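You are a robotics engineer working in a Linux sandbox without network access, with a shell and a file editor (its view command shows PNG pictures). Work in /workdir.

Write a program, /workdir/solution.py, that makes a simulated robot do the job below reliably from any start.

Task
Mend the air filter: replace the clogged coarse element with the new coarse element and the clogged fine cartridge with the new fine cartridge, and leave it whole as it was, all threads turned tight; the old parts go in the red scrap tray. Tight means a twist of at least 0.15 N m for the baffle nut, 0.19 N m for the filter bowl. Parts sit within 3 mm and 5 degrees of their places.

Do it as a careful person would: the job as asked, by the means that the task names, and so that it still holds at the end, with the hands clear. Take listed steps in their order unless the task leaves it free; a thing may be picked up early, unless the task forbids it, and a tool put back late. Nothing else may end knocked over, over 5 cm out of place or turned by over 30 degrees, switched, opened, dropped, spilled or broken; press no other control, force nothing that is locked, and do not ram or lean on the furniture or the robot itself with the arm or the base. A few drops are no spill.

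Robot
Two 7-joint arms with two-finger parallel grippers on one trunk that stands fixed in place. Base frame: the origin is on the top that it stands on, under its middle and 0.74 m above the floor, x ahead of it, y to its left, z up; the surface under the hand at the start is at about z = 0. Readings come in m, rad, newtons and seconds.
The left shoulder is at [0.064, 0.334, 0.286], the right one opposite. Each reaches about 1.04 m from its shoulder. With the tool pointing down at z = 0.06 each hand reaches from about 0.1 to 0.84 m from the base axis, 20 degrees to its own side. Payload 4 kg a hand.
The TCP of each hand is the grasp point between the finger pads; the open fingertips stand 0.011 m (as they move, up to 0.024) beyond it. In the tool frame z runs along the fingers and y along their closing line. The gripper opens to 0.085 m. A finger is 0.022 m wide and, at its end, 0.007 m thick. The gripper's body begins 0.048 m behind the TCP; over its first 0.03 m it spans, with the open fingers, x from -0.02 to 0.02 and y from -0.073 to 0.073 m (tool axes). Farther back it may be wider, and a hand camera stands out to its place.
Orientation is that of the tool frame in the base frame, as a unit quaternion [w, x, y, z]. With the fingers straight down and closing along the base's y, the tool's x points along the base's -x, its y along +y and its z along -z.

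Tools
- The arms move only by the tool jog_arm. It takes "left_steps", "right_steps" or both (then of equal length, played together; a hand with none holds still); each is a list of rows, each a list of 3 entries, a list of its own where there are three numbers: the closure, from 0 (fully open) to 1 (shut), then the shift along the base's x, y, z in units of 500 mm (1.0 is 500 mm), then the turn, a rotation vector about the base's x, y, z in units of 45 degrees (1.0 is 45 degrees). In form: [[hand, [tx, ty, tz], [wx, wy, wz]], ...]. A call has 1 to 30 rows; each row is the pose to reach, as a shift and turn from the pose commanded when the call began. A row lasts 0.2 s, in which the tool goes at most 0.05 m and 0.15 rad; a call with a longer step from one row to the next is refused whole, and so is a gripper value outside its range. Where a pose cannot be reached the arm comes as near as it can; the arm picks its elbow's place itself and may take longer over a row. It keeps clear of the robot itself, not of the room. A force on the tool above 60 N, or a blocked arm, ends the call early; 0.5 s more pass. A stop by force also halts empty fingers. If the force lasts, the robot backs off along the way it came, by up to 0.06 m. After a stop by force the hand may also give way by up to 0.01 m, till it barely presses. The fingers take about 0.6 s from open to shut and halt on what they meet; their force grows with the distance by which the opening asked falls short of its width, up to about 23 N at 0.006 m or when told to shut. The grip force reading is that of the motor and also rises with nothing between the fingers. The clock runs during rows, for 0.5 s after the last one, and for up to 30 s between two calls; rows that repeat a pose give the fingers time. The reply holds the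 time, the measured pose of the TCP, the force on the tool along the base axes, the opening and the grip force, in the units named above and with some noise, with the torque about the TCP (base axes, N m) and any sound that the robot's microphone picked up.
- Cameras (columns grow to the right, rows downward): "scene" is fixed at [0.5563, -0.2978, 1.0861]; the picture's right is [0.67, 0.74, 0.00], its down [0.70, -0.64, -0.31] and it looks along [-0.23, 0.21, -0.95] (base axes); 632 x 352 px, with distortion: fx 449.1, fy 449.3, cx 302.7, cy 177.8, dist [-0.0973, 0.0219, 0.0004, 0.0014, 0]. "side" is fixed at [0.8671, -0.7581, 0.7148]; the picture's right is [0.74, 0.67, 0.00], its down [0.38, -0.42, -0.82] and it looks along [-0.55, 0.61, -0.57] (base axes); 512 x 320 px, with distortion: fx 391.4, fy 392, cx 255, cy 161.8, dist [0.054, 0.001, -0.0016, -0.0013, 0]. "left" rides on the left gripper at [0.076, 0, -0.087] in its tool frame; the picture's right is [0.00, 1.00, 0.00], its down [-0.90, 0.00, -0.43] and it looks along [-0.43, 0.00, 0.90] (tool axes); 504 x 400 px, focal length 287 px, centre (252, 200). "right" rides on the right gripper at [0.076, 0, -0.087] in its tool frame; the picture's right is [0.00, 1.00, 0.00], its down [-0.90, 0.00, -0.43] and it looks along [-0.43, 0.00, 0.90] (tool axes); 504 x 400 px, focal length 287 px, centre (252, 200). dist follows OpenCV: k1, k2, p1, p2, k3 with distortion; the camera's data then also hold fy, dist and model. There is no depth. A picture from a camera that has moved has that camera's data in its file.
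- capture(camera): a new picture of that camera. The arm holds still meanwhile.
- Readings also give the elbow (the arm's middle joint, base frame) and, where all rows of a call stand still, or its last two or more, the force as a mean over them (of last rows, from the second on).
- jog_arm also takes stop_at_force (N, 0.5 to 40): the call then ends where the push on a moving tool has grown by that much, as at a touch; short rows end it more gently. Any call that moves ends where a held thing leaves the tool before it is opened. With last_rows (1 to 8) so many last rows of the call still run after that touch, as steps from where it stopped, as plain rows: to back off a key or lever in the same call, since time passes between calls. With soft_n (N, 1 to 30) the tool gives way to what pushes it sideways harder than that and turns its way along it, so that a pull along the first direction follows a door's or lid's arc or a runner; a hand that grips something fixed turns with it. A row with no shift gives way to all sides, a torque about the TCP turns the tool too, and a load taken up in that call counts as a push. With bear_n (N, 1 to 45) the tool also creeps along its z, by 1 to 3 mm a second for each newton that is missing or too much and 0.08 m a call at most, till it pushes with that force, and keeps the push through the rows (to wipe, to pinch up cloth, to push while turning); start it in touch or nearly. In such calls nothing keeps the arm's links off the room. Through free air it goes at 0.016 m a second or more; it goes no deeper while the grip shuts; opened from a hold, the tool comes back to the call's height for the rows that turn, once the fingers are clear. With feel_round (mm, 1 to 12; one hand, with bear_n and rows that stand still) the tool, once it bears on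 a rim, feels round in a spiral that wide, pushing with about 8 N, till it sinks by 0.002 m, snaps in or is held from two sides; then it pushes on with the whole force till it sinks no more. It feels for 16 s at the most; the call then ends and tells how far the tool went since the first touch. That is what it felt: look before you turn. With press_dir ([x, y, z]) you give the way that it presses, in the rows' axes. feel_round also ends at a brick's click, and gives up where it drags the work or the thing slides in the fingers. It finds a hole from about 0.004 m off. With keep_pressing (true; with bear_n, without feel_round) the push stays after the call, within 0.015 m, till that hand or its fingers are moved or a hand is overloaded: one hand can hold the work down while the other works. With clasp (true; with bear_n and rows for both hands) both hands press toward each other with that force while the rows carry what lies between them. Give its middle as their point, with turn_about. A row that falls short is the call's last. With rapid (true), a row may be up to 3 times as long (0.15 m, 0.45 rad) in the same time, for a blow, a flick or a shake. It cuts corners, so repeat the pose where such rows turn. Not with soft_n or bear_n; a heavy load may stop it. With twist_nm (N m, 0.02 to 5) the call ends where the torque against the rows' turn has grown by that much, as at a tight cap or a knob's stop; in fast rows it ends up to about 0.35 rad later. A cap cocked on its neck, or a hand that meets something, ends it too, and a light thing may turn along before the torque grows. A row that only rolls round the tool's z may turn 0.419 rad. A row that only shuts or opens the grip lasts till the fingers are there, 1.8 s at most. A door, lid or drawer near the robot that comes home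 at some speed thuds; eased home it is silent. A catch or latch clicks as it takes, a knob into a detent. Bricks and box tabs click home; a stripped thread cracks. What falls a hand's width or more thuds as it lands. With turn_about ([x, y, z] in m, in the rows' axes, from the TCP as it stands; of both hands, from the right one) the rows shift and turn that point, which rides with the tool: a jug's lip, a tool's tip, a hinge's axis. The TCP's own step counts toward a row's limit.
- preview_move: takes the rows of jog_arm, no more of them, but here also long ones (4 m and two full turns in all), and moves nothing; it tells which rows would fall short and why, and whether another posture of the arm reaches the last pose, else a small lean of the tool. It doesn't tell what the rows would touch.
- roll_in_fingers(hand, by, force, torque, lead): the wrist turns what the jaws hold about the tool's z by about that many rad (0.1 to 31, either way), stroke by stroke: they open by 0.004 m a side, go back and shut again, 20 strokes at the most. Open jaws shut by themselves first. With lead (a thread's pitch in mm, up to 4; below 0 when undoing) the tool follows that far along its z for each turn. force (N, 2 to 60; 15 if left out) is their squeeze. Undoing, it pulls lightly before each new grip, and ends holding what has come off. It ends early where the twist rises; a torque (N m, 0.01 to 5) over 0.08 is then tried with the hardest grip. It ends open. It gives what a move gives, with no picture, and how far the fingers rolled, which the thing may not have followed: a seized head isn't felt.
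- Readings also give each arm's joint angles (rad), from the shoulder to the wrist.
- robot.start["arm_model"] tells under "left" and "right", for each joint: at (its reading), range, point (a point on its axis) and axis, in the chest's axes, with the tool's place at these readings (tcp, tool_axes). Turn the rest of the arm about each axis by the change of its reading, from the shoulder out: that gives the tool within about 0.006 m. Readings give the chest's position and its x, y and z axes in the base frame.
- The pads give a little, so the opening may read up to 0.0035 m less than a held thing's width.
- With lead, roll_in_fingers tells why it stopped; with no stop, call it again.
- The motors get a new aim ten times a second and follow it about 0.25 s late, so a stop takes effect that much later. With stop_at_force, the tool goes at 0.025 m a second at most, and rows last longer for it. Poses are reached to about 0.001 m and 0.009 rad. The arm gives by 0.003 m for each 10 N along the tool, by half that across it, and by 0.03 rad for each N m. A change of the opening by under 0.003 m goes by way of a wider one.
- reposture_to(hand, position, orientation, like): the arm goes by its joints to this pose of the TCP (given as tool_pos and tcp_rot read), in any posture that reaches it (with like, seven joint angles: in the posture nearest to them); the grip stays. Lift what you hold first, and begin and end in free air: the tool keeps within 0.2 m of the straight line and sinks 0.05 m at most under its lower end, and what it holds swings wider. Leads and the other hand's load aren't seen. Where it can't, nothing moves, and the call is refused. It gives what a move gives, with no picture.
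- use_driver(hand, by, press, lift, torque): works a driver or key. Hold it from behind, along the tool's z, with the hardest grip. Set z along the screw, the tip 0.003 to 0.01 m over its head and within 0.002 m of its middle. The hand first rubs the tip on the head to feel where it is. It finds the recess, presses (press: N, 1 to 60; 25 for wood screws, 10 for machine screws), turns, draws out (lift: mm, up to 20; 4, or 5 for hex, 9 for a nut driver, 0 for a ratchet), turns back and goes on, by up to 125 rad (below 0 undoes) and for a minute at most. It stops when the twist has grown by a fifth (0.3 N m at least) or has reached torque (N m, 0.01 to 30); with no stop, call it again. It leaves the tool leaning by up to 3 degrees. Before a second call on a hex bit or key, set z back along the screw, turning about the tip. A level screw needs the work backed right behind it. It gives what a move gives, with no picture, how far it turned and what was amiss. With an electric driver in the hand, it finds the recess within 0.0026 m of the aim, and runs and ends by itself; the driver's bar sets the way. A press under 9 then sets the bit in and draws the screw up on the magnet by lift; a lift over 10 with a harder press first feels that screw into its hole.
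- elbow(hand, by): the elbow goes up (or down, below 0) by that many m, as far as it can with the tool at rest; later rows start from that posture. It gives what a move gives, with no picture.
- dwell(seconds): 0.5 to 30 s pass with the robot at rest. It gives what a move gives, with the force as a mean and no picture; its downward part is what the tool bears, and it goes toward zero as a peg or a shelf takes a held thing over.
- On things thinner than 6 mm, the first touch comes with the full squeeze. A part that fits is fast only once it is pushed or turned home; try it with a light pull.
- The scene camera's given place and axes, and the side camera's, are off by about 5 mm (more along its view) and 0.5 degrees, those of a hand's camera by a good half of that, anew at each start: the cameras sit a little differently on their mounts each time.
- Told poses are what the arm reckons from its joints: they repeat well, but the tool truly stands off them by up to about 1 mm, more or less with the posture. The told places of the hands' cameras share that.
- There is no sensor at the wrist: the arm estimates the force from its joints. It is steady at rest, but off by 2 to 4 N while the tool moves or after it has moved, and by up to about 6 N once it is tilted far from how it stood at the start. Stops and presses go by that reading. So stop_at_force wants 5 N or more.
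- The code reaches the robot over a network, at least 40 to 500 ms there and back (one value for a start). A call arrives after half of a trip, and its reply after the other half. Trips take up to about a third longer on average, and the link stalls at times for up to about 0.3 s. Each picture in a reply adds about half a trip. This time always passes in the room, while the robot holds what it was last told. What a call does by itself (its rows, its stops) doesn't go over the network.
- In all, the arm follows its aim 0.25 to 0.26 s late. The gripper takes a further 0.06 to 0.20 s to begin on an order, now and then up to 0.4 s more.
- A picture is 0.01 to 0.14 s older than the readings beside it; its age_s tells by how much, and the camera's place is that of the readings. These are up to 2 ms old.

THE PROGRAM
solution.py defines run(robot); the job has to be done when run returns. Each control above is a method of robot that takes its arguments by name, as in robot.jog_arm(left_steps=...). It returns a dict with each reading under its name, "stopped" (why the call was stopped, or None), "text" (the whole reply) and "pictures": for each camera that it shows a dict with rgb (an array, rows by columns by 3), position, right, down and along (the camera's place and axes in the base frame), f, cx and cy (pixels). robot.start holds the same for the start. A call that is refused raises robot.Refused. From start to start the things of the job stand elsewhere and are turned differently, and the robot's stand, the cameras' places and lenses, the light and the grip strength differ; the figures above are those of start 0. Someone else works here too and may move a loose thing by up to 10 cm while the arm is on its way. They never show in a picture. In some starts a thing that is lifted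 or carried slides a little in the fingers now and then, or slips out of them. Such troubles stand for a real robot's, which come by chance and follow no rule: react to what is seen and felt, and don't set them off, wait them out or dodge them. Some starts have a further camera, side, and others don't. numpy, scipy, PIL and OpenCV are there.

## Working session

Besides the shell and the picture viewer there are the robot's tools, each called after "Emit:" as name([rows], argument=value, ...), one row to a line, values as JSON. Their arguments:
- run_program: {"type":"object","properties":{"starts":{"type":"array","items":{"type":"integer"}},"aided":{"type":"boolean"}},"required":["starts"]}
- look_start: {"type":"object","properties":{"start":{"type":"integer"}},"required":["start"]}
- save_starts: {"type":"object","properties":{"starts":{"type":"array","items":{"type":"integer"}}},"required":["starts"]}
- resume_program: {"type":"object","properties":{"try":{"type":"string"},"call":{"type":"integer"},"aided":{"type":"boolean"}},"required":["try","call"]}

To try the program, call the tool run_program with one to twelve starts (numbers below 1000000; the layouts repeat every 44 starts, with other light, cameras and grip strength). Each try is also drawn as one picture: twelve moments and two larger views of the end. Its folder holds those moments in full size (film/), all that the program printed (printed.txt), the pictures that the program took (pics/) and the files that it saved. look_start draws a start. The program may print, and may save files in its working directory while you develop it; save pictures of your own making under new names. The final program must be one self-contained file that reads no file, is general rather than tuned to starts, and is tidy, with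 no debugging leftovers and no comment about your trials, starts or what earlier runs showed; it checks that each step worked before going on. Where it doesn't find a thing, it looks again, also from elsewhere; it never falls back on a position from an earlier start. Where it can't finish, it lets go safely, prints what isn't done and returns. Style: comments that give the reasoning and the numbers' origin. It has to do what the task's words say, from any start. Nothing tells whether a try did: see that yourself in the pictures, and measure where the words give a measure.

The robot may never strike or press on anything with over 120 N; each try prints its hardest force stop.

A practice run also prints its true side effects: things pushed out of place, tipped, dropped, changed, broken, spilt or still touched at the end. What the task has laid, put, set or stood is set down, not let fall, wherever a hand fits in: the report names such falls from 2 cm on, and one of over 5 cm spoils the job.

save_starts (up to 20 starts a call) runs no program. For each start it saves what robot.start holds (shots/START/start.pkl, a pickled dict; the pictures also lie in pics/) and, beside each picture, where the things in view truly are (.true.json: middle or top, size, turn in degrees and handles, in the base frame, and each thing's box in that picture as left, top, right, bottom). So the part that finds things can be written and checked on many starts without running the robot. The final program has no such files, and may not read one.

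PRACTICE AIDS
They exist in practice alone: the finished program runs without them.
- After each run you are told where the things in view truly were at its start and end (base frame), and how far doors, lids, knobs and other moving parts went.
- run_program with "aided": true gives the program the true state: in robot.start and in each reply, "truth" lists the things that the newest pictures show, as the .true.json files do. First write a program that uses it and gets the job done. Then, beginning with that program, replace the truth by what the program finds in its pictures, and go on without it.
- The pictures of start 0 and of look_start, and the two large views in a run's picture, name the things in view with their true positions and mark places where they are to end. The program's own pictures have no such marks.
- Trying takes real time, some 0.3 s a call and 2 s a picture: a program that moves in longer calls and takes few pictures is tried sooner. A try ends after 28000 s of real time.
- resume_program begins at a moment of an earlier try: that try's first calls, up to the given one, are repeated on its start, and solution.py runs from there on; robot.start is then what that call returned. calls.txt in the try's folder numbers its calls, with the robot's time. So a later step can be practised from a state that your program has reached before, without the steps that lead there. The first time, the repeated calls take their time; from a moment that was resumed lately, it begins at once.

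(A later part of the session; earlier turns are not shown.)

```bash
cd /workdir && cat src/a_head.py src/b_vision.py
```

```text
"""Service a two-stage air filter with a two-armed robot.

The fixed cameras give a rough map of the bench, a hand camera refines each place just before the
hand goes there, and touch gives the last millimetre. All lengths are in metres, all angles in
radians. The sizes of parts, furniture and robot were measured in pictures and by touch.
"""
import itertools
from contextlib import suppress
from dataclasses import dataclass, field, replace

import cv2
import numpy as np
from scipy.sparse.csgraph import dijkstra
from scipy.spatial.transform import Rotation

UP = np.array([0.0, 0.0, 1.0])
TURN = 2 * np.pi
FULL_OPENING = 0.085
MOST_SLIDE = 0.014  # a load that touches down this much early may just have slid in the fingers
PINCH = 0.017       # a part that is hard to get at is held this far past the TCP, by the pads' ends
HOVER = 0.135       # with the TCP this high the fingers clear any loose part, wherever it has gone

PLATE = np.array([0.125, 0.055, 0.005])     # half length, half width, thickness
STATION_OFFSET = 0.052                      # from the plate's middle to either filter
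HOUSING_TOP = 0.062
TRAY = np.array([0.085, 0.065, 0.035])      # half length, half width, height
TRAY_FLOOR = 0.004
BIN = np.array([0.075, 0.118, 0.125])       # the yellow parts bin, likewise
CAMERA = np.array([0.076, 0, -0.087])       # a hand camera's place in the tool frame
LEAFLET = np.array([0.21, 0.153, 0.265])    # half width, how far its face leans back, height


@dataclass(frozen=True)
class Kind:
    """What a kind of part is like. All are round, so a foot point and an axis give their pose."""
    radius: float
    height: float
    width: float            # the opening that the fingers read when they hold it
    grip: float             # the TCP's height above its foot when it is held
    seat: float             # its foot's height when it is fitted
    shape: tuple            # the cylinders that a camera sees: (radius, from, to)
    reversible: bool        # whether its ends are alike
    pitch: float = 0.0      # of its thread, if it has one
    travel: float = 0.0     # from where the thread takes to where it is home
    twists: tuple = ()      # tightening torques in N m: the one aimed at, then ones that will do


# The fingertips reach 0.023 m past the TCP. The grips keep them above the bench for the flat nut,
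# above the neck for the inserts and above the collar for a bowl. Of the clear bowls only the collar
# and the drain plug show. The twists are twice what the job asks, then a fifth more than it asks.
BOWL = Kind(0.0255, 0.094, 0.0485, 0.054, HOUSING_TOP, ((0.0255, 0, 0.018), (0.007, 0.079, 0.087)),
            False, 0.002, 0.004, (0.38, 0.3, 0.23))
PLUG_GRIP, PLUG_WIDTH = 0.0895, 0.0148      # pads this far from a bowl's foot just clear its dome
NUT = Kind(0.0155, 0.013, 0.0307, 0.0265, 0.096, ((0.0155, 0, 0.013),),
           True, 0.001, 0.006, (0.3, 0.24, 0.18))
ELEMENT = Kind(0.013, 0.034, 0.0257, 0.04, HOUSING_TOP, ((0.013, 0, 0.034),), True)
CARTRIDGE = Kind(0.014, 0.055, 0.028, 0.044, HOUSING_TOP, ((0.014, 0, 0.055),), False)


@dataclass(eq=False)
class Part:
    name: str
    kind: Kind
    colours: tuple              # the one that tells it apart, then any other that it has
    station: "Station"
    place: str                  # "filter", "bench", "hand", "tray" or "lost"
    foot: np.ndarray = None     # for a lost part, where it was last known to be
    axis: np.ndarray = field(default_factory=UP.copy)
    rise: float = 0.0           # how far up its thread the turns so far should have brought it
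    fallen: bool = False        # whether it has slipped from the fingers and not been held since
    crowded: bool = False       # whether its neighbours have to make room for the hand
    sure: bool = True           # whether it is known which of its ends is the foot
    misses: list = field(default_factory=list)      # places where it seemed to be, and was not

    @property
    def middle(self):
        return self.foot + self.axis * self.kind.height / 2

    @property
    def anchors(self):
        """The middles of the pieces of it that show."""
        return self.foot + np.outer(np.mean(np.array(self.kind.shape)[:, 1:], axis=1), self.axis)

    @property
    def upright(self):
        return self.axis[2] > 0.9

    @property
    def lying(self):
        return abs(self.axis[2]) < 0.5

    def span(self, pos, rot):
        """The opening at which the fingers hold it: end to end, by a bowl's plug, or across."""
        if abs(self.axis @ rot[:, 1]) > 0.7:
            return self.kind.height
        by_plug = self.lying and (pos + PINCH * rot[:, 2] - self.foot) @ self.axis > PLUG_GRIP - 0.01
        return PLUG_WIDTH if by_plug else self.kind.width

    def hold(self, pos, rot):
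        """Its foot and axis in the tool frame, once the pads have centred it and lined it up."""
        middle, axis = (self.middle - pos) @ rot * (1, 0, 1), self.axis @ rot
        axis = unit(axis * ((0, 1, 0) if abs(axis[1]) > 0.7 else (1, 0, 1)))
        return middle - axis * self.kind.height / 2, axis

    def lose(self):
        """Notes that it is not where, or not as, it seemed to be."""
        self.misses.append(self.middle)
        self.place = "lost"

    def turn_over(self):
        self.foot, self.axis = self.foot + self.axis * self.kind.height, -self.axis


@dataclass(eq=False)
class Station:
    """One of the two filters on the plate."""
    side: int                   # the end of the plate that it is on
    pin: tuple                  # radius and top of the stud or spigot in its middle
    centre: np.ndarray = None
    felt: bool = False          # whether the centre was found by touch, not only seen
    arm: "Arm" = None


class Setback(Exception):
    """A step did not work; the caller may try again in another way."""


# ------------------------------------------------------------------------------------ geometry

def rotation(vector):
    return Rotation.from_rotvec(vector).as_matrix()


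def rotation_vector(matrix):
    return Rotation.from_matrix(matrix).as_rotvec()


def spin(angle):
    """Rotation (or a stack of rotations) about the vertical."""
    return rotation(np.multiply.outer(angle, UP))


def hand_rotation(yaw, lean=0.0):
    """Fingers down, closing along a level line; a positive lean raises the camera's side."""
    return spin(yaw) @ np.diag([-1.0, 1.0, -1.0]) @ rotation(np.multiply.outer(lean, [0, 1.0, 0]))


def unit(vector):
    return vector / np.maximum(np.linalg.norm(vector, axis=-1, keepdims=True), 1e-9)


def frame_along(axis):
    """A right-handed frame whose z is the given axis."""
    side = unit(np.cross(UP if abs(axis[2]) < 0.9 else [1.0, 0, 0], axis))
    return np.stack([side, np.cross(axis, side), axis], axis=1)


def grid(*ranges):
    return np.array(list(itertools.product(*ranges)), float)


def at_height(point, height):
    return np.array([point[0], point[1], height])


def placed(poses, points):
    """Points given in a thing's own frame, for each of its poses (x, y, yaw) on the bench."""
    poses = np.atleast_2d(poses)
    shift = np.pad(poses[:, :2], ((0, 0), (0, 1)))
    return np.atleast_2d(points) @ spin(poses[:, 2]).transpose(0, 2, 1) + shift[:, None]


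def rectangle(half_x, half_y, height, count=12):
    along = np.linspace(-1, 1, count)
    rim = np.vstack([grid(along, (-1, 1)), grid((-1, 1), along[1:-1])])
    return np.column_stack([rim * [half_x, half_y], np.full(len(rim), height)])


def climb(score, start, step, halvings=4):
    """Pattern search for the best score near start. Returns the score and where it is."""
    best, step = np.array(start, float), np.array(step, float)
    moves = grid(*[(0, -1, 1) if size else (0,) for size in step])
    for _ in range(halvings + 1):
        for _ in range(12):
            scores = score(best + moves * step)
            choice = np.argmax(scores)
            best += moves[choice] * step
            if choice == 0:
                break
        step /= 2
    return scores[choice], best


class Chain:
    """One arm's kinematics, for many postures at once."""

    def __init__(self, start, side):
        model = start["arm_model"][side]
        chest, origin = np.array(start["chest axes"]).T, np.array(start["chest position"])
        self.zero = np.array(model["at"])
        self.low, self.high = np.array(model["range"]).T
        self.points = np.array(model["point"]) @ chest.T + origin
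        self.axes = unit(np.array(model["axis"]) @ chest.T)
        self.tcp = chest @ model["tcp"] + origin
        self.rot = rotation(rotation_vector(chest @ np.array(model["tool_axes"]).T))
        self.skews = [np.cross(np.eye(3), axis) for axis in self.axes]

    def forward(self, joints):
        """The TCP, the tool's axes, and each joint's point and axis."""
        change = (np.atleast_2d(joints) - self.zero)[:, :, None, None]
        rot, shift = np.tile(np.eye(3), (len(change), 1, 1)), np.zeros((len(change), 3))
        points, axes = [], []
        for k, skew in enumerate(self.skews):
            points.append(rot @ self.points[k] + shift)
            axes.append(rot @ self.axes[k])
            rot = rot @ (np.eye(3) + np.sin(change[:, k]) * skew
                         + (1 - np.cos(change[:, k])) * (skew @ skew))
            shift = points[-1] - rot @ self.points[k]
        return rot @ self.tcp + shift, rot @ self.rot, np.stack(points, 1), np.stack(axes, 1)

    def inverse(self, pos, rot, near=None):
        """Joint angles for tool poses, NaN where there are none.

        The third joint, which swings the elbow, is held: at zero (elbow up) or as in near.
        """
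        pos, rot = np.reshape(pos, (-1, 3)), np.reshape(rot, (-1, 3, 3))
        count = max(len(pos), len(rot))
        pos, rot = np.broadcast_to(pos, (count, 3)), np.broadcast_to(rot, (count, 3, 3))
        if near is None:
            joints = np.tile([0, 0.6, 0, 1.8, 0, 0.74, 0], (count, 1))
            out = pos - 0.3 * rot[:, :, 2] - self.points[0]
            joints[:, 0] = np.arctan2(out[:, 1], out[:, 0]) * np.sign(self.axes[0, 2])
            twist = self.forward(joints)[1].transpose(0, 2, 1) @ rot
            sense = np.sign(self.axes[6] @ self.rot[:, 2])
            joints[:, 6] = sense * np.arctan2(twist[:, 1, 0] - twist[:, 0, 1],
                                              twist[:, 0, 0] + twist[:, 1, 1])
        else:
            joints = np.array(np.broadcast_to(near, (count, 7)))
        for _ in range(25):
            tcp, tool, points, axes = self.forward(joints)
            error = np.hstack([pos - tcp, 0.3 * rotation_vector(rot @ tool.transpose(0, 2, 1))])
            if np.abs(error).max() < 1e-4:
                break
            slopes = np.concatenate([np.cross(axes, tcp[:, None] - points), 0.3 * axes], axis=2)
            slopes[:, 2] = 0
            step = np.linalg.solve(slopes @ slopes.transpose(0, 2, 1) + 1e-4 * np.eye(7),
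                                   slopes @ error[..., None])[..., 0]
            joints += step / np.maximum(1, 2 * np.abs(step).max(axis=1, keepdims=True))
        if near is None:
            joints = (joints + np.pi) % TURN - np.pi
        joints[np.abs(error).max(axis=1) > 1e-3] = np.nan
        return joints

    def usable(self, joints, slack=1.0):
        """Whether postures keep off the joints' ends.

        The wrist's roll gets the widest berth: near its end the arm swings the elbow out instead.
        """
        berth = slack * np.array([0.15, 0.1, 0, 0.03, 0.9, 0.1, 0.6])
        stretch = slack * np.array([0, 0, 0, 0.2, 0, 0, 0])
        return ((joints > self.low + berth + stretch) & (joints < self.high - berth)).all(axis=-1)


def hand_balls(opening):
    """The hand as balls (x, y, z, radius) in the tool frame; the first twelve are the fingers."""
    tip = np.interp(opening, [0.03, 0.05, 0.07, 0.085], [0.023, 0.0205, 0.016, 0.011])
    knuckle = np.interp(opening, [0, 0.085], [0.032, 0.075])
    sides = (-1, 1)
    balls = [(x * 0.006, y * (opening / 2 + 0.0065), tip - back, 0.0065)
             for back in (0.006, 0.018, 0.030) for x in sides for y in sides]
    balls += [(x * 0.007, y * (reach - 0.014), z, 0.014) for x in sides for y in sides
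              for reach, z in ((knuckle, -0.028), (knuckle / 2 + 0.036, -0.052), (0.068, -0.076))]
    balls += [(0, y * 0.02, -0.068, 0.022) for y in sides]                          # palm
    balls += [(0, 0, z, 0.04) for z in (-0.115, -0.15, -0.19, -0.23, -0.27)]        # body
    balls += [(0.08, 0, -0.095, 0.023), (0.05, 0, -0.1, 0.02), (-0.04, 0, -0.097, 0.023)]  # camera
    balls += [(0.056, y, -0.15, 0.026) for y in (-0.025, 0, 0.025)]                 # wrist camera
    return np.array(balls)


def link_balls(points):
    """Centres and radii of balls along the upper arm and the forearm."""
    share = np.linspace(0, 1, 8)[:, None]
    upper = points[:, None, 1] + share[1:] * (points[:, None, 3] - points[:, None, 1])
    fore = points[:, None, 3] + share[1:] * (points[:, None, 5] - points[:, None, 3])
    return np.concatenate([upper, fore], axis=1), np.repeat([0.06, 0.055], 7)


def arm_balls(chain, joints, on_hand):
    """Centres (for each posture) and radii of the balls on the hand, then those of the links."""
    tcp, rot, points, _ = chain.forward(joints)
    centres, radii = link_balls(points)
    hand = on_hand[:, :3] @ rot.transpose(0, 2, 1) + tcp[:, None]
    return np.concatenate([hand, centres], axis=1), np.concatenate([on_hand[:, 3], radii])


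# The robot's mast as rods (one end, the other end, radius): its foot, neck, pole, head and bracket.
MAST = [((0, 0, 0), (0, 0, 0.035), 0.053), ((0, 0, 0.035), (0, 0, 0.075), 0.04),
        ((0, 0, 0.11), (-0.155, 0, 0.74), 0.027), ((-0.15, 0, 0.78), (-0.12, 0, 0.86), 0.055),
        *[((-0.1, y, 0.1), (0.062, y, 0.1), 0.016) for y in (-0.016, 0, 0.016)]]


def column(chain):
    """An arm's column and shoulder, as rods."""
    shoulder = at_height(chain.points[0], chain.points[1, 2])
    return [(at_height(shoulder, 0), shoulder, 0.049), (shoulder - 0.05 * UP, shoulder, 0.064)]


# -------------------------------------------------------------------------------------- vision

GROUND = ("bench", "red", "orange")     # the colours of what a loose part can rest on


def ramp(value, zero, one):
    return np.clip((value - zero) / (one - zero), 0, 1)


class View:
    """A picture, sorted into colours, with the camera that took it."""

    def __init__(self, picture):
        self.position = np.array(picture["position"], float)
        self.axes = np.array([picture[name] for name in ("right", "down", "along")], float)
        self.focal = np.array([picture["f"], picture.get("fy", picture["f"])])
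        self.centre = np.array([picture["cx"], picture["cy"]])
        self.lens = np.array(picture.get("dist", np.zeros(5)), float)
        self.logs = np.log(cv2.GaussianBlur(picture["rgb"].astype(np.float32), (0, 0), 0.7) + 4)
        self.sight = np.full(self.logs.shape[:2], 9, np.float32)    # how far till the robot hides it
< truncated lines 328-388 >
...v2.remap(image, flat[k:k + 30000], None, cv2.INTER_LINEAR)
                            for k in range(0, len(flat), 30000)])
        return values.reshape(pixels.shape[:-1] + image.shape[2:])

    def sees(self, points):
        return self.read(self.sight, points) > np.abs((points - self.position) @ self.axes[2])

    def any_of(self, colours):
        return np.max([self.colours[name] for name in colours], axis=0)

    def share(self, colour, points):
        """The share of the points that are seen to have this colour."""
        return self.read(self.colours[colour] * self.open, points).mean(axis=-1)

    def shows(self, part):
        """Whether most of a part would be in sight, if it were where it is thought to be."""
        rim = outline(self, part.foot[None], part.axis[None], part.kind.shape[0], 0)
        return self.sees(rim).mean() > 0.75

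    def misses(self, part):
        """Whether a part's place is in sight, and the part is plainly not there."""
        inside = outline(self, part.foot[None], part.axis[None], part.kind.shape[0], -0.004)
        return self.shows(part) and self.read(self.any_of(part.colours), inside).mean() < 0.1

    def hide_robot(self, centres, radii):
        """Marks what these balls cover. The robot is grey and black, so colours stay in view."""
        depths = (centres - self.position) @ self.axes[2]
        pixels = self.project(centres)
        for k in np.argsort(-depths):
            if depths[k] > radii[k] and np.abs(pixels[k]).max() < 3000:
                size = int(self.focal[0] * radii[k] / depths[k]) + 2
                cv2.circle(self.sight, tuple(map(int, pixels[k])), size, float(depths[k]), -1)
        vivid = self.any_of(("bench", "orange", "red", "green"))
        self.sight[(vivid > 0.9) & (self.light > -0.9)] = 9

    def hide_hull(self, corners, depth=0):
        pixels = np.clip(self.project(corners), -3000, 3000).astype(np.int32)
        hull = cv2.fillConvexPoly(np.full_like(self.sight, 9), cv2.convexHull(pixels), depth)
        self.sight = np.minimum(self.sight, hull)

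    def blobs(self, colour, height, least, most, gap=1):
        """Middles of the patches of a colour whose areas, at that height, lie between two sizes."""
        mask = (self.colours[colour] * self.open > 0.5).astype(np.uint8)
        mask = cv2.morphologyEx(mask, cv2.MORPH_CLOSE, np.ones((gap, gap), np.uint8))
        _, _, stats, pixels = cv2.connectedComponentsWithStats(mask)
        if len(pixels) < 2:
            return np.zeros((0, 3))
        points = self.ground(pixels[1:], height)
        scale = (points - self.position) @ self.axes[2] / self.focal[0]
        areas = stats[1:, cv2.CC_STAT_AREA] * scale ** 2
        return points[(areas > least) & (areas < most)]


def best_pose(score, seeds, reach):
    """The best pose (x, y, yaw) within reach of any seed, with its score."""
    around = np.arange(-reach, reach + 0.005, 0.012)
    offsets = grid(around, around, np.arange(0, np.pi, np.pi / 18))
    results = [(0.0, None)]
    for seed in seeds:
        poses = offsets + at_height(seed, 0)
        results += [climb(score, pose, (0.006, 0.006, 0.08), 5)
                    for pose in poses[np.argsort(-score(poses))[:3]]]
    return max(results, key=lambda result: result[0])


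def plate_score(view, bands):
    """Scores poses by an orange rim with the bench just outside and grey housings inside."""
    inner, outer = (np.vstack([rectangle(*(PLATE[:2] + side * band), PLATE[2]) for band in bands])
                    for side in (-1, 1))
    housings = rectangle(0.07, 0.022, HOUSING_TOP, 6)
    contrast = (view.colours["orange"] - view.colours["bench"]) * view.open
    return lambda poses: (view.read(contrast, placed(poses, inner)).mean(axis=-1)
                          - view.read(contrast, placed(poses, outer)).mean(axis=-1)
                          - view.share("orange", placed(poses, housings))) / 2


def fit_plate(view, pose):
    """The plate's pose as this view has it, from a rough one. None if too little of it shows."""
    around = np.arange(-0.024, 0.025, 0.008)
    poses = pose + grid(around, around, [0])
    rough = poses[np.argmax(plate_score(view, (0.006, 0.014))(poses))]
    pixel = np.linalg.norm(at_height(pose, 0) - view.position) / view.focal[0]
    score, pose = climb(plate_score(view, (1.5 * pixel, 3 * pixel)), rough, (0.004, 0.004, 0.03), 5)
    shown = view.sees(placed(pose, rectangle(*PLATE))).mean()
    return pose if shown > 0.35 and score > 0.35 * shown else None


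def nut_vote(view, plate):
    """Above zero if the blue nut shows on the plate's first filter, below zero on its second."""
    top = grid(*[np.linspace(-0.011, 0.011, 5)] * 2, [NUT.seat + NUT.height])
    first, second = (placed(plate, top + [side * STATION_OFFSET, 0, 0]) for side in (-1, 1))
    cool = np.clip(view.logs[..., 2] - view.logs[..., 0], 0, 1)
    shown = view.sees(first) & view.sees(second)
    return ((view.read(cool, first) - view.read(cool, second)) * shown).mean()


def find_plate(views):
    """The plate's pose, with its x pointing from the coarse filter to the fine one."""
    found = [best_pose(plate_score(view, (0.006, 0.014)), view.blobs("orange", 0, 0.002, 0.04, 5),
                       0.072) for view in views]
    score, pose = max(found, key=lambda result: result[0])
    if score < 0.45:
        return None
    fits = [(view, fit_plate(view, pose)) for view in views]
    vote = sum(nut_vote(view, fit) for view, fit in fits if fit is not None)
    return pose + [0, 0, np.pi * (vote < 0)] if abs(vote) > 0.15 else None


def find_box(view, colour, size, seeds):
    """The score and pose of an open box of one colour, such as the tray."""
    rim, foot = (rectangle(*(size[:2] - 0.007), height) for height in (size[2], 0.005))
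    outside = [rectangle(*(size[:2] + 0.006), height) for height in (size[2], 0)]
    inside = np.vstack([rim, foot[::2], rectangle(*size[:2] / 2, size[2], 4)])

    def score(poses):
        # Where a wall's outside shows, the colour reaches past the rim but not past the foot.
        spill = np.minimum(*(view.read(view.colours[colour], placed(poses, ring)) for ring in outside))
        return (view.share(colour, placed(poses, inside)) - spill.mean(axis=-1)
                - view.share("bench", placed(poses, np.vstack([rim, foot]))))

    return best_pose(score, seeds, 0.6 * size[:2].max())


def leaflet_face(across, up):
    """Points on the leaflet's face, from the middle of its lower edge; 1 is its rim."""
    return grid(across, up)[:, [0, 1, 1]] * LEAFLET


def find_leaflet(views, plate):
    """The leaflet is a sheet that hides the bench, with bench before and beside it."""
    face = leaflet_face(np.linspace(-0.96, 0.96, 12), np.linspace(0.03, 0.97, 8))
    rim = np.vstack([leaflet_face(np.linspace(-0.96, 0.96, 16), [0.03]),
                     leaflet_face((-0.96, 0.96), np.linspace(0.03, 0.97, 8))])
    beside = np.vstack([grid(np.linspace(-0.2, 0.2, 16), [-0.01], [0]),
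                        leaflet_face((-1.05, 1.05), np.linspace(0.03, 0.97, 8))])

    def score(poses):
        return sum(view.share("paper", placed(poses, np.vstack([face, rim])))
                   - 3 * view.share("bench", placed(poses, np.vstack([face, rim])))
                   + view.share("bench", placed(poses, beside)) for view in views)

    # It stands beside the filter and faces it, so that whoever works there can read it.
    offsets = grid(np.arange(-0.3, 0.31, 0.03), np.arange(0.06, 0.42, 0.03),
                   np.arange(-0.6, 0.61, 0.15))
    poses = np.column_stack([placed(plate, offsets * [1, 1, 0])[0, :, :2], offsets[:, 2] + plate[2]])
    found = [climb(score, pose, (0.015, 0.015, 0.07)) for pose in poses[np.argsort(-score(poses))[:5]]]
    score, pose = max(found, key=lambda result: result[0])
    return pose if score > 0.6 else None


def bench_points(view):
    """Points of the bench's top that a picture shows. Specks and the dark blue sign are left out."""
    mask = (view.colours["bench"] * view.open > 0.9) & (view.light > -0.45)
    mask = cv2.morphologyEx(mask.astype(np.uint8), cv2.MORPH_OPEN, np.ones((11, 11), np.uint8))
    pixels = 3 * np.argwhere(mask[::3, ::3])[:, ::-1]
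    return view.ground(pixels) if len(pixels) else np.zeros((0, 3))


def outline(view, anchors, axes, piece, grow):
    """Points round the silhouettes of cylinders that are grown (or shrunk) all round."""
    radius, low, high = piece
    eye = unit(view.position - anchors)
    side = unit(np.cross(axes, eye))
    front = np.cross(side, axes)
    facing = np.sign((axes * eye).sum(axis=1))[:, None]
    # The camera's side of a cylinder is outlined by its far end, the other side by its near end.
    count = 2 * int(radius / 0.0013)
    angles = np.r_[(np.arange(count) + 0.5) * TURN / count, 0, 0, 0, np.pi, np.pi, np.pi]
    ends = np.r_[-np.sign(np.sin(angles[:count])), -0.6, 0, 0.6, -0.6, 0, 0.6] * facing
    along = (low + high) / 2 + ends * ((high - low) / 2 + grow)
    ring = np.cos(angles)[:, None] * side[:, None] + np.sin(angles)[:, None] * front[:, None]
    return anchors[:, None] + along[..., None] * axes[:, None] + (radius + grow) * ring


def find_part(view, part, piece, seeds):
    """Yields a standing and a lying fit (score, foot, axis) with a piece of the part at each seed.

    The height of a seed is that of what would carry the part there.
    """
    kind, anchor = part.kind, np.mean(piece[1:])
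    layers = np.dstack([view.logs, view.any_of(part.colours)])
    ground = view.any_of(GROUND)
    foreign = view.any_of({"green", "brown", "red", "paper", "blue"} - set(part.colours))
    foreign = np.maximum(foreign - layers[..., 3], 0)

    def pose_of(poses):
        """Feet and axes from the piece's place (x, y, z), the heading and the slope."""
        axes = np.cos(poses[:, 4:]) * spin(poses[:, 3])[:, :, 0] + np.sin(poses[:, 4:]) * UP
        return poses[:, :3] - anchor * axes, axes

    def score(poses, pieces, band):
        # Its own colours just inside of each outline and not outside, and a sharp change across it.
        total = 0
        for each in pieces:
            inner, outer = (outline(view, *pose_of(poses), each, grow) for grow in (-band, band))
            change = view.read(layers, inner) - view.read(layers, outer)
            edge = np.tanh(np.linalg.norm(change[..., :3], axis=-1) / 0.35)
            shown = view.sees(inner) & view.sees(outer)     # what is hidden is weak evidence
            total += np.where(shown, 0.4 * change[..., 3] + 0.6 * edge, 0.3).mean(axis=1)
        return total / len(pieces) - 0.05 * np.abs(np.sin(2 * poses[:, 4]))     # few lie aslant

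    def best(poses, pieces, band, steps):
        rough = poses[np.argmax(score(poses, pieces, max(band, 0.0022)))]
        return climb(lambda poses: score(poses, pieces, band), rough, steps, 3)

    def likeness(pose, band):
        # It must show, have no other thing's colour, and be on something that a part can rest on.
        inner, outer = (outline(view, *pose_of(pose[None]), piece, grow) for grow in (-band, 2 * band))
        value = (ramp(view.sees(inner).mean(), 0.2, 0.5) * ramp(view.read(foreign, inner).mean(), 0.5, 0.1)
                 * ramp(view.read(ground, outer).mean(), 0.1, 0.6))
        if kind is CARTRIDGE:       # their caps are all alike, so a side that shows has to fit
            eye, axis = unit(view.position - pose[:3]), pose_of(pose[None])[1][0]
            side = (pose[:3] + np.linspace(-0.015, 0.015, 9)[:, None] * axis
                    + kind.radius * unit(eye - (eye @ axis) * axis))
            value *= max(ramp(view.share(part.colours[0], side), 0, 0.25),
                         ramp(abs(eye @ axis), 0.95, 0.98))
        return value

    around, headings = np.linspace(-0.018, 0.018, 10), np.arange(96) * TURN / 96
    for seed in seeds:
        band = max(0.0012, 1.4 * np.linalg.norm(seed - view.position) / view.focal[0])
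        start = np.r_[seed, 0, 0]
        standing = best(start + grid(around, around, [anchor], [0], [np.pi / 2]), kind.shape, band,
                        (0.002, 0.002, 0, 0, 0))
        # A lying part is found by the piece and then swung round it; its other end may be propped up.
        pose = best(start + grid(around, around, [kind.radius], headings[:48:4], [0]), [piece], band,
                    (0.002, 0.002, 0, 0.08, 0))[1]
        slopes = {0, 0.2 * np.sign(kind.height / 2 - anchor)}
        lying = best(pose + grid([0], [0], [0], headings, slopes), kind.shape, band,
                     (0.002, 0.002, 0, 0.04, 0))
        for value, pose in (standing, lying):
            (foot,), (axis,) = pose_of(pose[None])
            yield value * likeness(pose, band), foot, axis


def find_plug(view, centre):
    """A filter's axis, from the black drain plug on its bowl. None if that does not show near centre."""
    def score(points):
        feet = np.column_stack([points, np.full(len(points), BOWL.seat)])
        inner, outer = (view.read(view.light, outline(view, feet, 0 * feet + UP, BOWL.shape[1], grow))
                        for grow in (-0.0012, 0.0012))
        return np.tanh((outer - inner) / 0.3).mean(axis=1)

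    around = np.arange(-0.03, 0.031, 0.0015)
    points = centre[:2] + grid(around, around)
    value, point = climb(score, points[np.argmax(score(points))], (0.001, 0.001), 2)
    return at_height(point, 0) if value > 0.7 else None


def find_foot(view, part):
    """1 if a cartridge's bore is at its supposed foot, -1 if not, 0 if neither end shows well."""
    facing = part.axis @ unit(view.position - part.middle)
    end = part.middle + np.sign(facing) * part.axis * part.kind.height / 2
    ring = spin(np.arange(16) * TURN / 16)[:, :, 0] @ frame_along(part.axis).T
    middle, rim = (end + np.vstack([radius * ring for radius in radii])
                   for radii in ((0.001, 0.003), (0.0085, 0.0105)))
    if abs(facing) < 0.4 or np.linalg.norm(view.position - end) > 0.36 or not view.sees(rim).all():
        return 0
    # The bore is darker than the cap by 0.5 to 1.4 in logarithms; a closed cap varies by 0.2.
    bore = np.median(view.read(view.light, rim)) - np.median(view.read(view.light, middle)) > 0.35
    return 1 if bore == (facing < 0) else -1


def part_seeds(view, part, piece, points):
    """Those of a raster of points, 4 mm apart, at which a piece of a part stands out most."""
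    def blur(layer, size):
        raster = view.read(layer * view.open, points + height * UP)
        return cv2.GaussianBlur(raster, (0, 0), size * piece[0] / 0.004)

    height = min(np.mean(piece[1:]), part.kind.radius)      # the lower of standing and lying
    colour, ground = view.colours[part.colours[0]], view.any_of(GROUND)
    contrast = (blur(colour, 0.7) - blur(colour, 2)) * ramp(blur(ground, 2), 0.05, 0.4)
    peaks = (contrast == cv2.dilate(contrast, np.ones((9, 9), np.uint8))) & (contrast > 0.03)
    return points[peaks][np.argsort(-contrast[peaks])]
```

```bash
cd /workdir && cat src/c_motion.py && sed -n 315,372p src/e_job.py
```

```text
# -------------------------------------------------------------------------------------- solids
# A solid is (middle, axes, half sizes, padding, whether its cross section is round).

def box(middle, half, axes, pad):
    return middle, axes, half, pad, False


def block(pose, middle, half, pad, tip=0.0):
    """A box that is given in the frame of a thing on the bench."""
    return box(placed(pose, middle)[0, 0], half, spin(pose[2]) @ rotation([tip, 0, 0]), pad)


def rod(one, other, radius):
    one, other = np.array(one, float), np.array(other, float)
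    half = (0, 0, np.linalg.norm(other - one) / 2)
    return (one + other) / 2, frame_along(unit(other - one)), half, radius, False


def drum(foot, axis, radius, height, pad):
    return foot + axis * height / 2, frame_along(axis), (radius, radius, height / 2), pad, True


def gaps(solids, centres, radii):
    """Each ball's distance to the nearest solid; below zero inside of one."""
    middle, axes, half, pad, is_round = (np.array(item, np.float32) for item in zip(*solids))
    points = np.reshape(centres, (-1, 3)).astype(np.float32)
    x, y, z = (np.abs(points @ axes[:, :, k].T - (middle * axes[:, :, k]).sum(axis=1))
               for k in range(3))
    is_round = is_round > 0
    x[:, is_round] = np.hypot(x[:, is_round], y[:, is_round])
    y[:, is_round] = 0
    x, y, z = x - half[:, 0], y - half[:, 1], z - half[:, 2]
    outside = np.sqrt(np.maximum(x, 0) ** 2 + np.maximum(y, 0) ** 2 + np.maximum(z, 0) ** 2)
    inside = np.minimum(np.maximum(np.maximum(x, y), z), 0)
    return (outside + inside - pad).min(axis=1).reshape(np.shape(centres)[:-1]) - radii


def part_balls(kind, foot, axis):
    """A held part as three rings of balls."""
    size = min(kind.radius / 3, kind.height / 2)
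    angle, height = grid(np.arange(6) * TURN / 6, np.linspace(size, kind.height - size, 3)).T
    ring = kind.radius - size
    local = np.column_stack([ring * np.cos(angle), ring * np.sin(angle), height])
    return np.column_stack([local @ frame_along(axis).T + foot, np.full(len(local), size)])


TUCKED = np.array([-0.35, 0, 2.05, 0, 1.44])    # joints 2 to 6 of an arm that can swing past the mast


def route(chain, start, goal, on_hand, clearance, laden):
    """Postures that lead from start to goal with room to spare, or None.

    This is a lazy road map in joint space: the cheapest way through a set of postures is tested leg
    by leg, and legs that fail are struck out. A load is carried low, so that it cannot fall far.
    """
    ends = np.array([start, goal])
    end_balls = arm_balls(chain, ends, on_hand)[0]
    end_gaps = clearance(ends)

    def free(joints):
        # Two centimetres of room are wanted; less will do close to an end that has less itself.
        balls = arm_balls(chain, joints, on_hand)[0]
        away = np.linalg.norm(balls[:, None] - end_balls, axis=-1).max(axis=-1)
        return clearance(joints) > np.minimum(0.02, (end_gaps + 0.2 * away).min(axis=1)) - 0.003

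    def leg_free(one, other):
        balls = arm_balls(chain, np.linspace(one, other, 5), on_hand)[0]
        length = np.linalg.norm(np.diff(balls, axis=0), axis=-1).sum(axis=0).max()
        return free(np.linspace(one, other, int(length / 0.02) + 3)).all()

    if end_gaps[1] < -0.003:
        return None
    if leg_free(start, goal):
        return [goal]
    pos, rot = chain.forward(ends)[:2]
    raised = [chain.inverse(pos + lift * UP, rot, ends)
              for lift in (0.03, 0.06, 0.09, 0.13, 0.18, 0.25)]
    chance = np.random.default_rng(0)
    nodes, verdicts = ends, {}
    for count in (0, 80, 300):
        wobble = chance.normal(size=(count, 7)) * [0.4, 0.3, 0, 0.35, 0, 0.15, 0.7]
        wobble[:, 5] -= wobble[:, 1] + wobble[:, 3]     # keeps the tool about as upright as it was
        fresh = start + chance.random((count, 1)) * (goal - start)
        fresh[::2, 1:6] += np.sqrt(chance.random((count // 2, 1))) * (TUCKED - fresh[::2, 1:6])
        fresh = fresh + wobble if count else np.vstack(raised)
        fresh = fresh[chain.usable(fresh, 0.7)]
        nodes = np.vstack([nodes, fresh[free(fresh)]]) if len(fresh) else nodes
        tcp = chain.forward(nodes)[0]
        length = np.linalg.norm(tcp[:, None] - tcp, axis=-1)
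        cost = (length * (1 + (4 * (tcp[:, None, 2] + tcp[:, 2]) if laden else 0))
                + 0.1 * np.linalg.norm(nodes[:, None] - nodes, axis=-1) + 0.01)
        for (one, other), verdict in verdicts.items():
            if not verdict:
                cost[one, other] = cost[other, one] = 0
        for _ in range(400):
            before = dijkstra(cost, indices=1, return_predecessors=True)[1]
            if before[0] < 0:
                break
            path = [0]
            while path[-1] != 1:
                path.append(before[path[-1]])
            for one, other in zip(path, path[1:]):
                if (one, other) not in verdicts:
                    verdicts[one, other] = leg_free(nodes[one], nodes[other])
                if not verdicts[one, other]:
                    cost[one, other] = cost[other, one] = 0
                    break
            else:
                return list(nodes[path[1:]])
    return None


# ----------------------------------------------------------------------------------------- arm

class Slipped(Setback):
    """The fingers have lost what they held."""


class Arm:
    """One arm, moved to poses in the base frame."""

    def __init__(self, robot, side, readings):
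        self.robot, self.side, self.readings = robot, side, readings
        self.chain = Chain(robot.start, side)
        self.closure = np.clip(1 - self.opening / FULL_OPENING, 0, 1)
        self.part = None            # what the fingers hold
        self.hold = None            # its foot and axis in the tool frame
        self.span = 0.0             # the opening at which they took it
        self.aim = self.pos, self.rot
        self.way_out = UP           # the direction in which the hand leaves where it is

    @property
    def pos(self):
        return np.array(self.readings[self.side + "_tool_pos"])

    @property
    def rot(self):
        return Rotation.from_quat(np.roll(self.readings[self.side + "_tcp_rot"], -1)).as_matrix()

    @property
    def joints(self):
        return np.array(self.readings[self.side + "_joint angles"])

    @property
    def opening(self):
        return self.readings[self.side + "_opening"]

    @property
    def foot(self):
        """Where the foot of the held part is."""
        return self.pos + self.rot @ self.hold[0]

    @property
    def stride(self):
        """The length of a row. A load goes slowly, so that it would not roll far if it fell."""
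        return 0.02 if self.part else 0.038

    @property
    def lost_load(self):
        return self.part is not None and self.opening < 0.6 * self.span

    def on_hand(self):
        """Balls on the hand as it is now, and on its load."""
        balls = hand_balls(self.opening)
        return np.vstack([balls, part_balls(self.part.kind, *self.hold)]) if self.part else balls

    def solids(self):
        """The moving links as they stand, for the other arm to keep clear of."""
        points = self.chain.forward(self.joints)[2][0]
        tip, knuckles, wrist = (self.pos - back * self.rot[:, 2] for back in (0.02, 0.13, 0.31))
        return [rod(points[1], points[3], 0.075), rod(points[3], points[5], 0.07),
                rod(wrist, knuckles, 0.06),
                box(knuckles + 0.03 * self.rot[:, 0], (0.07, 0.05, 0.04), self.rot, 0.015),
                box(tip - 0.02 * self.rot[:, 2], (0.02, 0.075, 0.06), self.rot, 0.015)]

    def clearance(self, joints, on_hand, solids):
        """For each posture, the room left to the solids and the height above the bench."""
        centres, radii = arm_balls(self.chain, joints, on_hand)
        hand = slice(len(on_hand))
        # The arm picks its elbow's place itself, so the elbow needs more room than its size.
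        radii[hand.stop:] += 0.005 * (7 - np.abs(np.arange(-6, 8)))
        own = gaps([rod(*item) for item in column(self.chain)], centres[:, hand], radii[hand]).min(axis=1)
        return (np.minimum(gaps(solids, centres, radii).min(axis=1), own - 0.005),
                (centres[..., 2] - radii).min(axis=1))

    def call(self, tool, expected=None, **arguments):
        """Runs a tool that moves, and tells whether it ended at the expected kind of stop."""
        try:
            reply = getattr(self.robot, tool)(**arguments)
        except self.robot.Refused as refusal:
            raise Setback(f"{tool} was refused: {refusal}")
        self.readings.update(reply)
        stopped = reply["stopped"]
        if stopped or tool != "jog_arm":
            self.aim = self.pos, self.rot
        if self.lost_load or (self.part and "left the tool" in (stopped or "")):
            raise Slipped(f"the {self.part.name} slipped out of the fingers")
        if stopped and not (expected and expected in stopped):
            raise Setback(stopped)
        return bool(stopped)

    def send(self, rows, expected=None, **options):
        """Plays rows of (closure, position, rotation). The robot wants them relative to its aim."""
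        pos, rot = self.aim
        steps = [[float(closure), ((to_pos - pos) / 0.5).tolist(),
                  (rotation_vector(to_rot @ rot.T) / (np.pi / 4)).tolist()]
                 for closure, to_pos, to_rot in rows]
        self.closure, self.aim = rows[-1][0], rows[-1][1:]
        stopped = self.call("jog_arm", expected, **{self.side + "_steps": steps}, **options)
        if np.linalg.norm(self.pos - self.aim[0]) > 0.008 and "bear_n" not in options:
            # An aim that is out of reach is given up by the robot; one that meets resistance is kept.
            if np.linalg.norm(self.readings[self.side + "_contact_force"]) < 8:
                self.aim = self.pos, self.rot
            raise Setback(f"the {self.side} hand fell short of {rows[-1][1].round(3)}")
        return stopped

    def follow(self, poses, **options):
        """Passes through poses, 21 to a call so that no call turns the tool near half round."""
        for first in range(0, len(poses), 21):
            if self.send([(self.closure, *pose) for pose in poses[first:first + 21]], **options):
                return True
        return False

    def line(self, pos, rot):
        """Poses on the straight way from the aim, at most a stride and 0.11 rad apart."""
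        from_pos, from_rot = self.aim
        shift, turn = pos - from_pos, rotation_vector(rot @ from_rot.T)
        count = int(max(np.linalg.norm(shift) / self.stride, np.linalg.norm(turn) / 0.11)) + 1
        return [(from_pos + share * shift, rotation(share * turn) @ from_rot)
                for share in np.arange(1, count + 1) / count]

    def arrive(self):
        """After a move in free air: tells whether the pose is as good as it gets.

        Each move ends up to a millimetre off by chance, so only a larger miss counts in full.
        """
        pos, rot = self.aim
        shift, turn = self.pos - pos, rotation_vector(self.rot @ rot.T)
        exact = np.abs(shift).max() < 0.0012 and np.linalg.norm(turn) < 0.016
        share = 0.3 if exact else 1.0
        self.aim = pos + share * shift, rotation(share * turn) @ rot
        return exact

    def glide(self, pos, rot=None):
        """Goes straight through free air, and makes up for what is missing."""
        rot = self.aim[1] if rot is None else rot
        for _ in range(2):
            self.follow(self.line(pos, rot))
            if self.arrive():
                break

    def feel_to(self, pos, force):
        """Goes slowly to a place. Tells whether a touch ended the move before that."""
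        return self.follow(self.line(pos, self.aim[1]), stop_at_force=force,
                           expected="as much as was asked")

    def probe(self, height, force):
        return self.feel_to(at_height(self.aim[0], height), force)

    def back_out(self, distance):
        """Goes back the way it came, as far as it can."""
        try:
            self.feel_to(self.aim[0] + distance * self.way_out, 20)
        except Slipped:
            raise
        except Setback:
            pass

    def reposture(self, start, goal):
        """Goes by the joints, in short hops: on a long one the robot may take a detour of its own."""
        postures = np.linspace(start, goal, int(np.abs(goal - start)[:6].max() / 0.6) + 2)[1:]
        for posture, tcp, tool in zip(postures, *self.chain.forward(postures)[:2]):
            self.call("reposture_to", hand=self.side, position=tcp.tolist(), like=posture.tolist(),
                      orientation=np.roll(Rotation.from_matrix(tool).as_quat(), 1).tolist())

    def drive(self, path, pos, rot, solids):
        """Follows postures to a pose.

        Led by its hand, the arm lets the elbow stray by 0.1 m, and more in a wide swing. So it goes
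        by the joints if the elbow has strayed already, is to swing wide or passes close to something.
        """
        joints, self.way_out = self.joints, UP
        legs = list(zip([joints] + path, path))
        dense = np.vstack([np.linspace(*leg, 500) for leg in legs])
        tcp, tool, points, _ = self.chain.forward(dense)
        if (abs(joints[2]) > 0.4 or abs(joints[4]) > 1.9 or np.ptp(dense[:, 0]) > 1.2
                or gaps(solids, points[:, 3], 0.06).min() < 0.1):
            for leg in legs:
                self.reposture(*leg)
            return self.glide(pos, rot)
        tcp += np.linspace(self.aim[0] - tcp[0], pos - tcp[-1], len(tcp))   # the model's own error
        turns = np.linalg.norm(rotation_vector(tool[1:] @ tool[:-1].transpose(0, 2, 1)), axis=1)
        shifts = np.linalg.norm(np.diff(tcp, axis=0), axis=1)
        rows = np.cumsum(np.maximum(shifts / self.stride, turns / 0.1))
        picks = np.searchsorted(rows, np.linspace(0, rows[-1], int(rows[-1]) + 2)[1:-1]) + 1
        self.follow([(tcp[k], tool[k]) for k in picks] + [(pos, rot)])
        if not self.arrive():
            self.glide(pos, rot)

    def rolling(self, pos, rot, angle, rise=0.0, closure=1.0):
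        """Rows that roll the upright tool by an angle, rising evenly meanwhile.

        The wrist manages 0.23 rad a row; at any more the arm swings its elbow round to help.
        """
        count = int(abs(angle) / 0.23) + 1
        return [(closure, pos + share * rise * UP, spin(share * angle) @ rot)
                for share in np.arange(1, count + 1) / count]

    def regripping(self, kind, pos, angle):
        """Rows that open a little, roll the hand round the part, let it settle and shut again."""
        rot, loose = self.aim[1], 1 - (kind.width + 0.01) / FULL_OPENING
        rows = [(self.closure, pos, rot), (loose, pos, rot)]
        rows += self.rolling(pos, rot, angle, closure=loose)
        return rows + [rows[-1], (1.0, *rows[-1][1:])]

    def regrip(self, part, pos, angle):
        self.send(self.regripping(part.kind, pos, angle))
        self.check_grip(part)

    def roll_to(self, rot):
        """The roll about the vertical from the aim to this rotation."""
        return rotation_vector(rot @ self.aim[1].T)[2]

    def press(self, force, **options):
        """Pushes along the tool with a force, and takes the push off again."""
        if not self.send([(1.0, *self.aim)] * 6, "sank and bears", bear_n=force, **options):
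            # The push stays in the robot's aim: the arm gives by 0.3 mm for each newton.
            self.aim = self.pos - 0.0003 * force * UP, self.aim[1]
            self.send([(1.0, self.pos, self.aim[1])])

    def open(self, width):
        self.part = None
        self.send([(1 - min(width / FULL_OPENING, 1), *self.aim)])

    def check_grip(self, part):
        if abs(self.opening - part.span(self.pos, self.rot)) > 0.005:
            raise Setback(f"the fingers shut to {self.opening:.3f} m, not on the {part.name}")

    def shut(self, part):
        self.send([(1.0, *self.aim)])
        self.check_grip(part)

    def carry(self, part):
        """Notes that the fingers hold a part, and how."""
        self.part, part.place, part.fallen, part.crowded = part, "hand", False, False
        self.hold, self.span = part.hold(self.pos, self.rot), self.opening
        part.misses.clear()


    def check_tray(self, view):
        if not (self.spot_tray([view]) or self.spot_tray([self.look(name) for name in self.fixed])):
            self.room.tray = None
            raise Setback("the scrap tray has gone")

    def touch_down(self, reach):
        room, arm, part = self.room, reach.arm, reach.arm.part
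        if self.lower(arm, reach.pos[2]) > MOST_SLIDE:
            room.taken.append(arm.foot)
            raise Setback(f"something is under the {part.name}")
        part.foot, part.axis = room.landing(part.kind, arm.foot, arm.rot @ arm.hold[1])
        part.place = "tray" if room.in_tray(part.middle) else "bench"
        self.let_go(reach)

    def put_aside(self, arm, taker=None):
        part = arm.part
        self.set_down(arm, lambda: self.planner.aside(arm, part, arm.hold, taker or part.station.arm))

    def grasp(self, part, reach):
        """Takes a part and lifts it.

        A grip centres a standing part only along the closing line, so if the hand can roll there, a
        second grip follows across the first; after it the part's axis is the tool's.
        """
        arm = reach.arm
        self.descend(reach)
        try:
            arm.shut(part)
        except Setback:
            part.misses.append(part.middle)
            raise
        if reach.turn:
            for sense in (1,) if abs(reach.turn) > 1.4 else (1, -1, 1):
                arm.regrip(part, reach.pos, sense * reach.turn)
            part.foot = at_height(arm.pos, part.foot[2])
        arm.carry(part)
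        shift = self.planner.unhooking(arm)
        if shift.any():
            arm.feel_to(reach.pos + shift + 0.002 * UP, 15)
        arm.glide(reach.pos + shift + 0.06 * arm.way_out)

    def make_room(self, part):
        """Moves the nearest loose neighbour away from a part. Tells whether there was one."""
        room, shifting = self.room, self.planner.shifting
        away = {other: np.linalg.norm((other.middle - part.middle)[:2])
                for other in room.parts if other is not part and other.place == "bench"}
        for other in sorted(away, key=away.get):
            if away[other] < 0.14 and shifting(other, other.station.arm):
                part.crowded = True
                self.put_aside(self.fetch(other, lambda *job: (shifting(*job), True), other.station.arm))
                return True
        return False

    def fetch(self, part, plan, taker):
        """Gets a loose part into a hand as the plan wants it, if need be after moving it first."""
        looks = []      # the reaches that were planned when it was seen from close by
        for _ in range(24):
```

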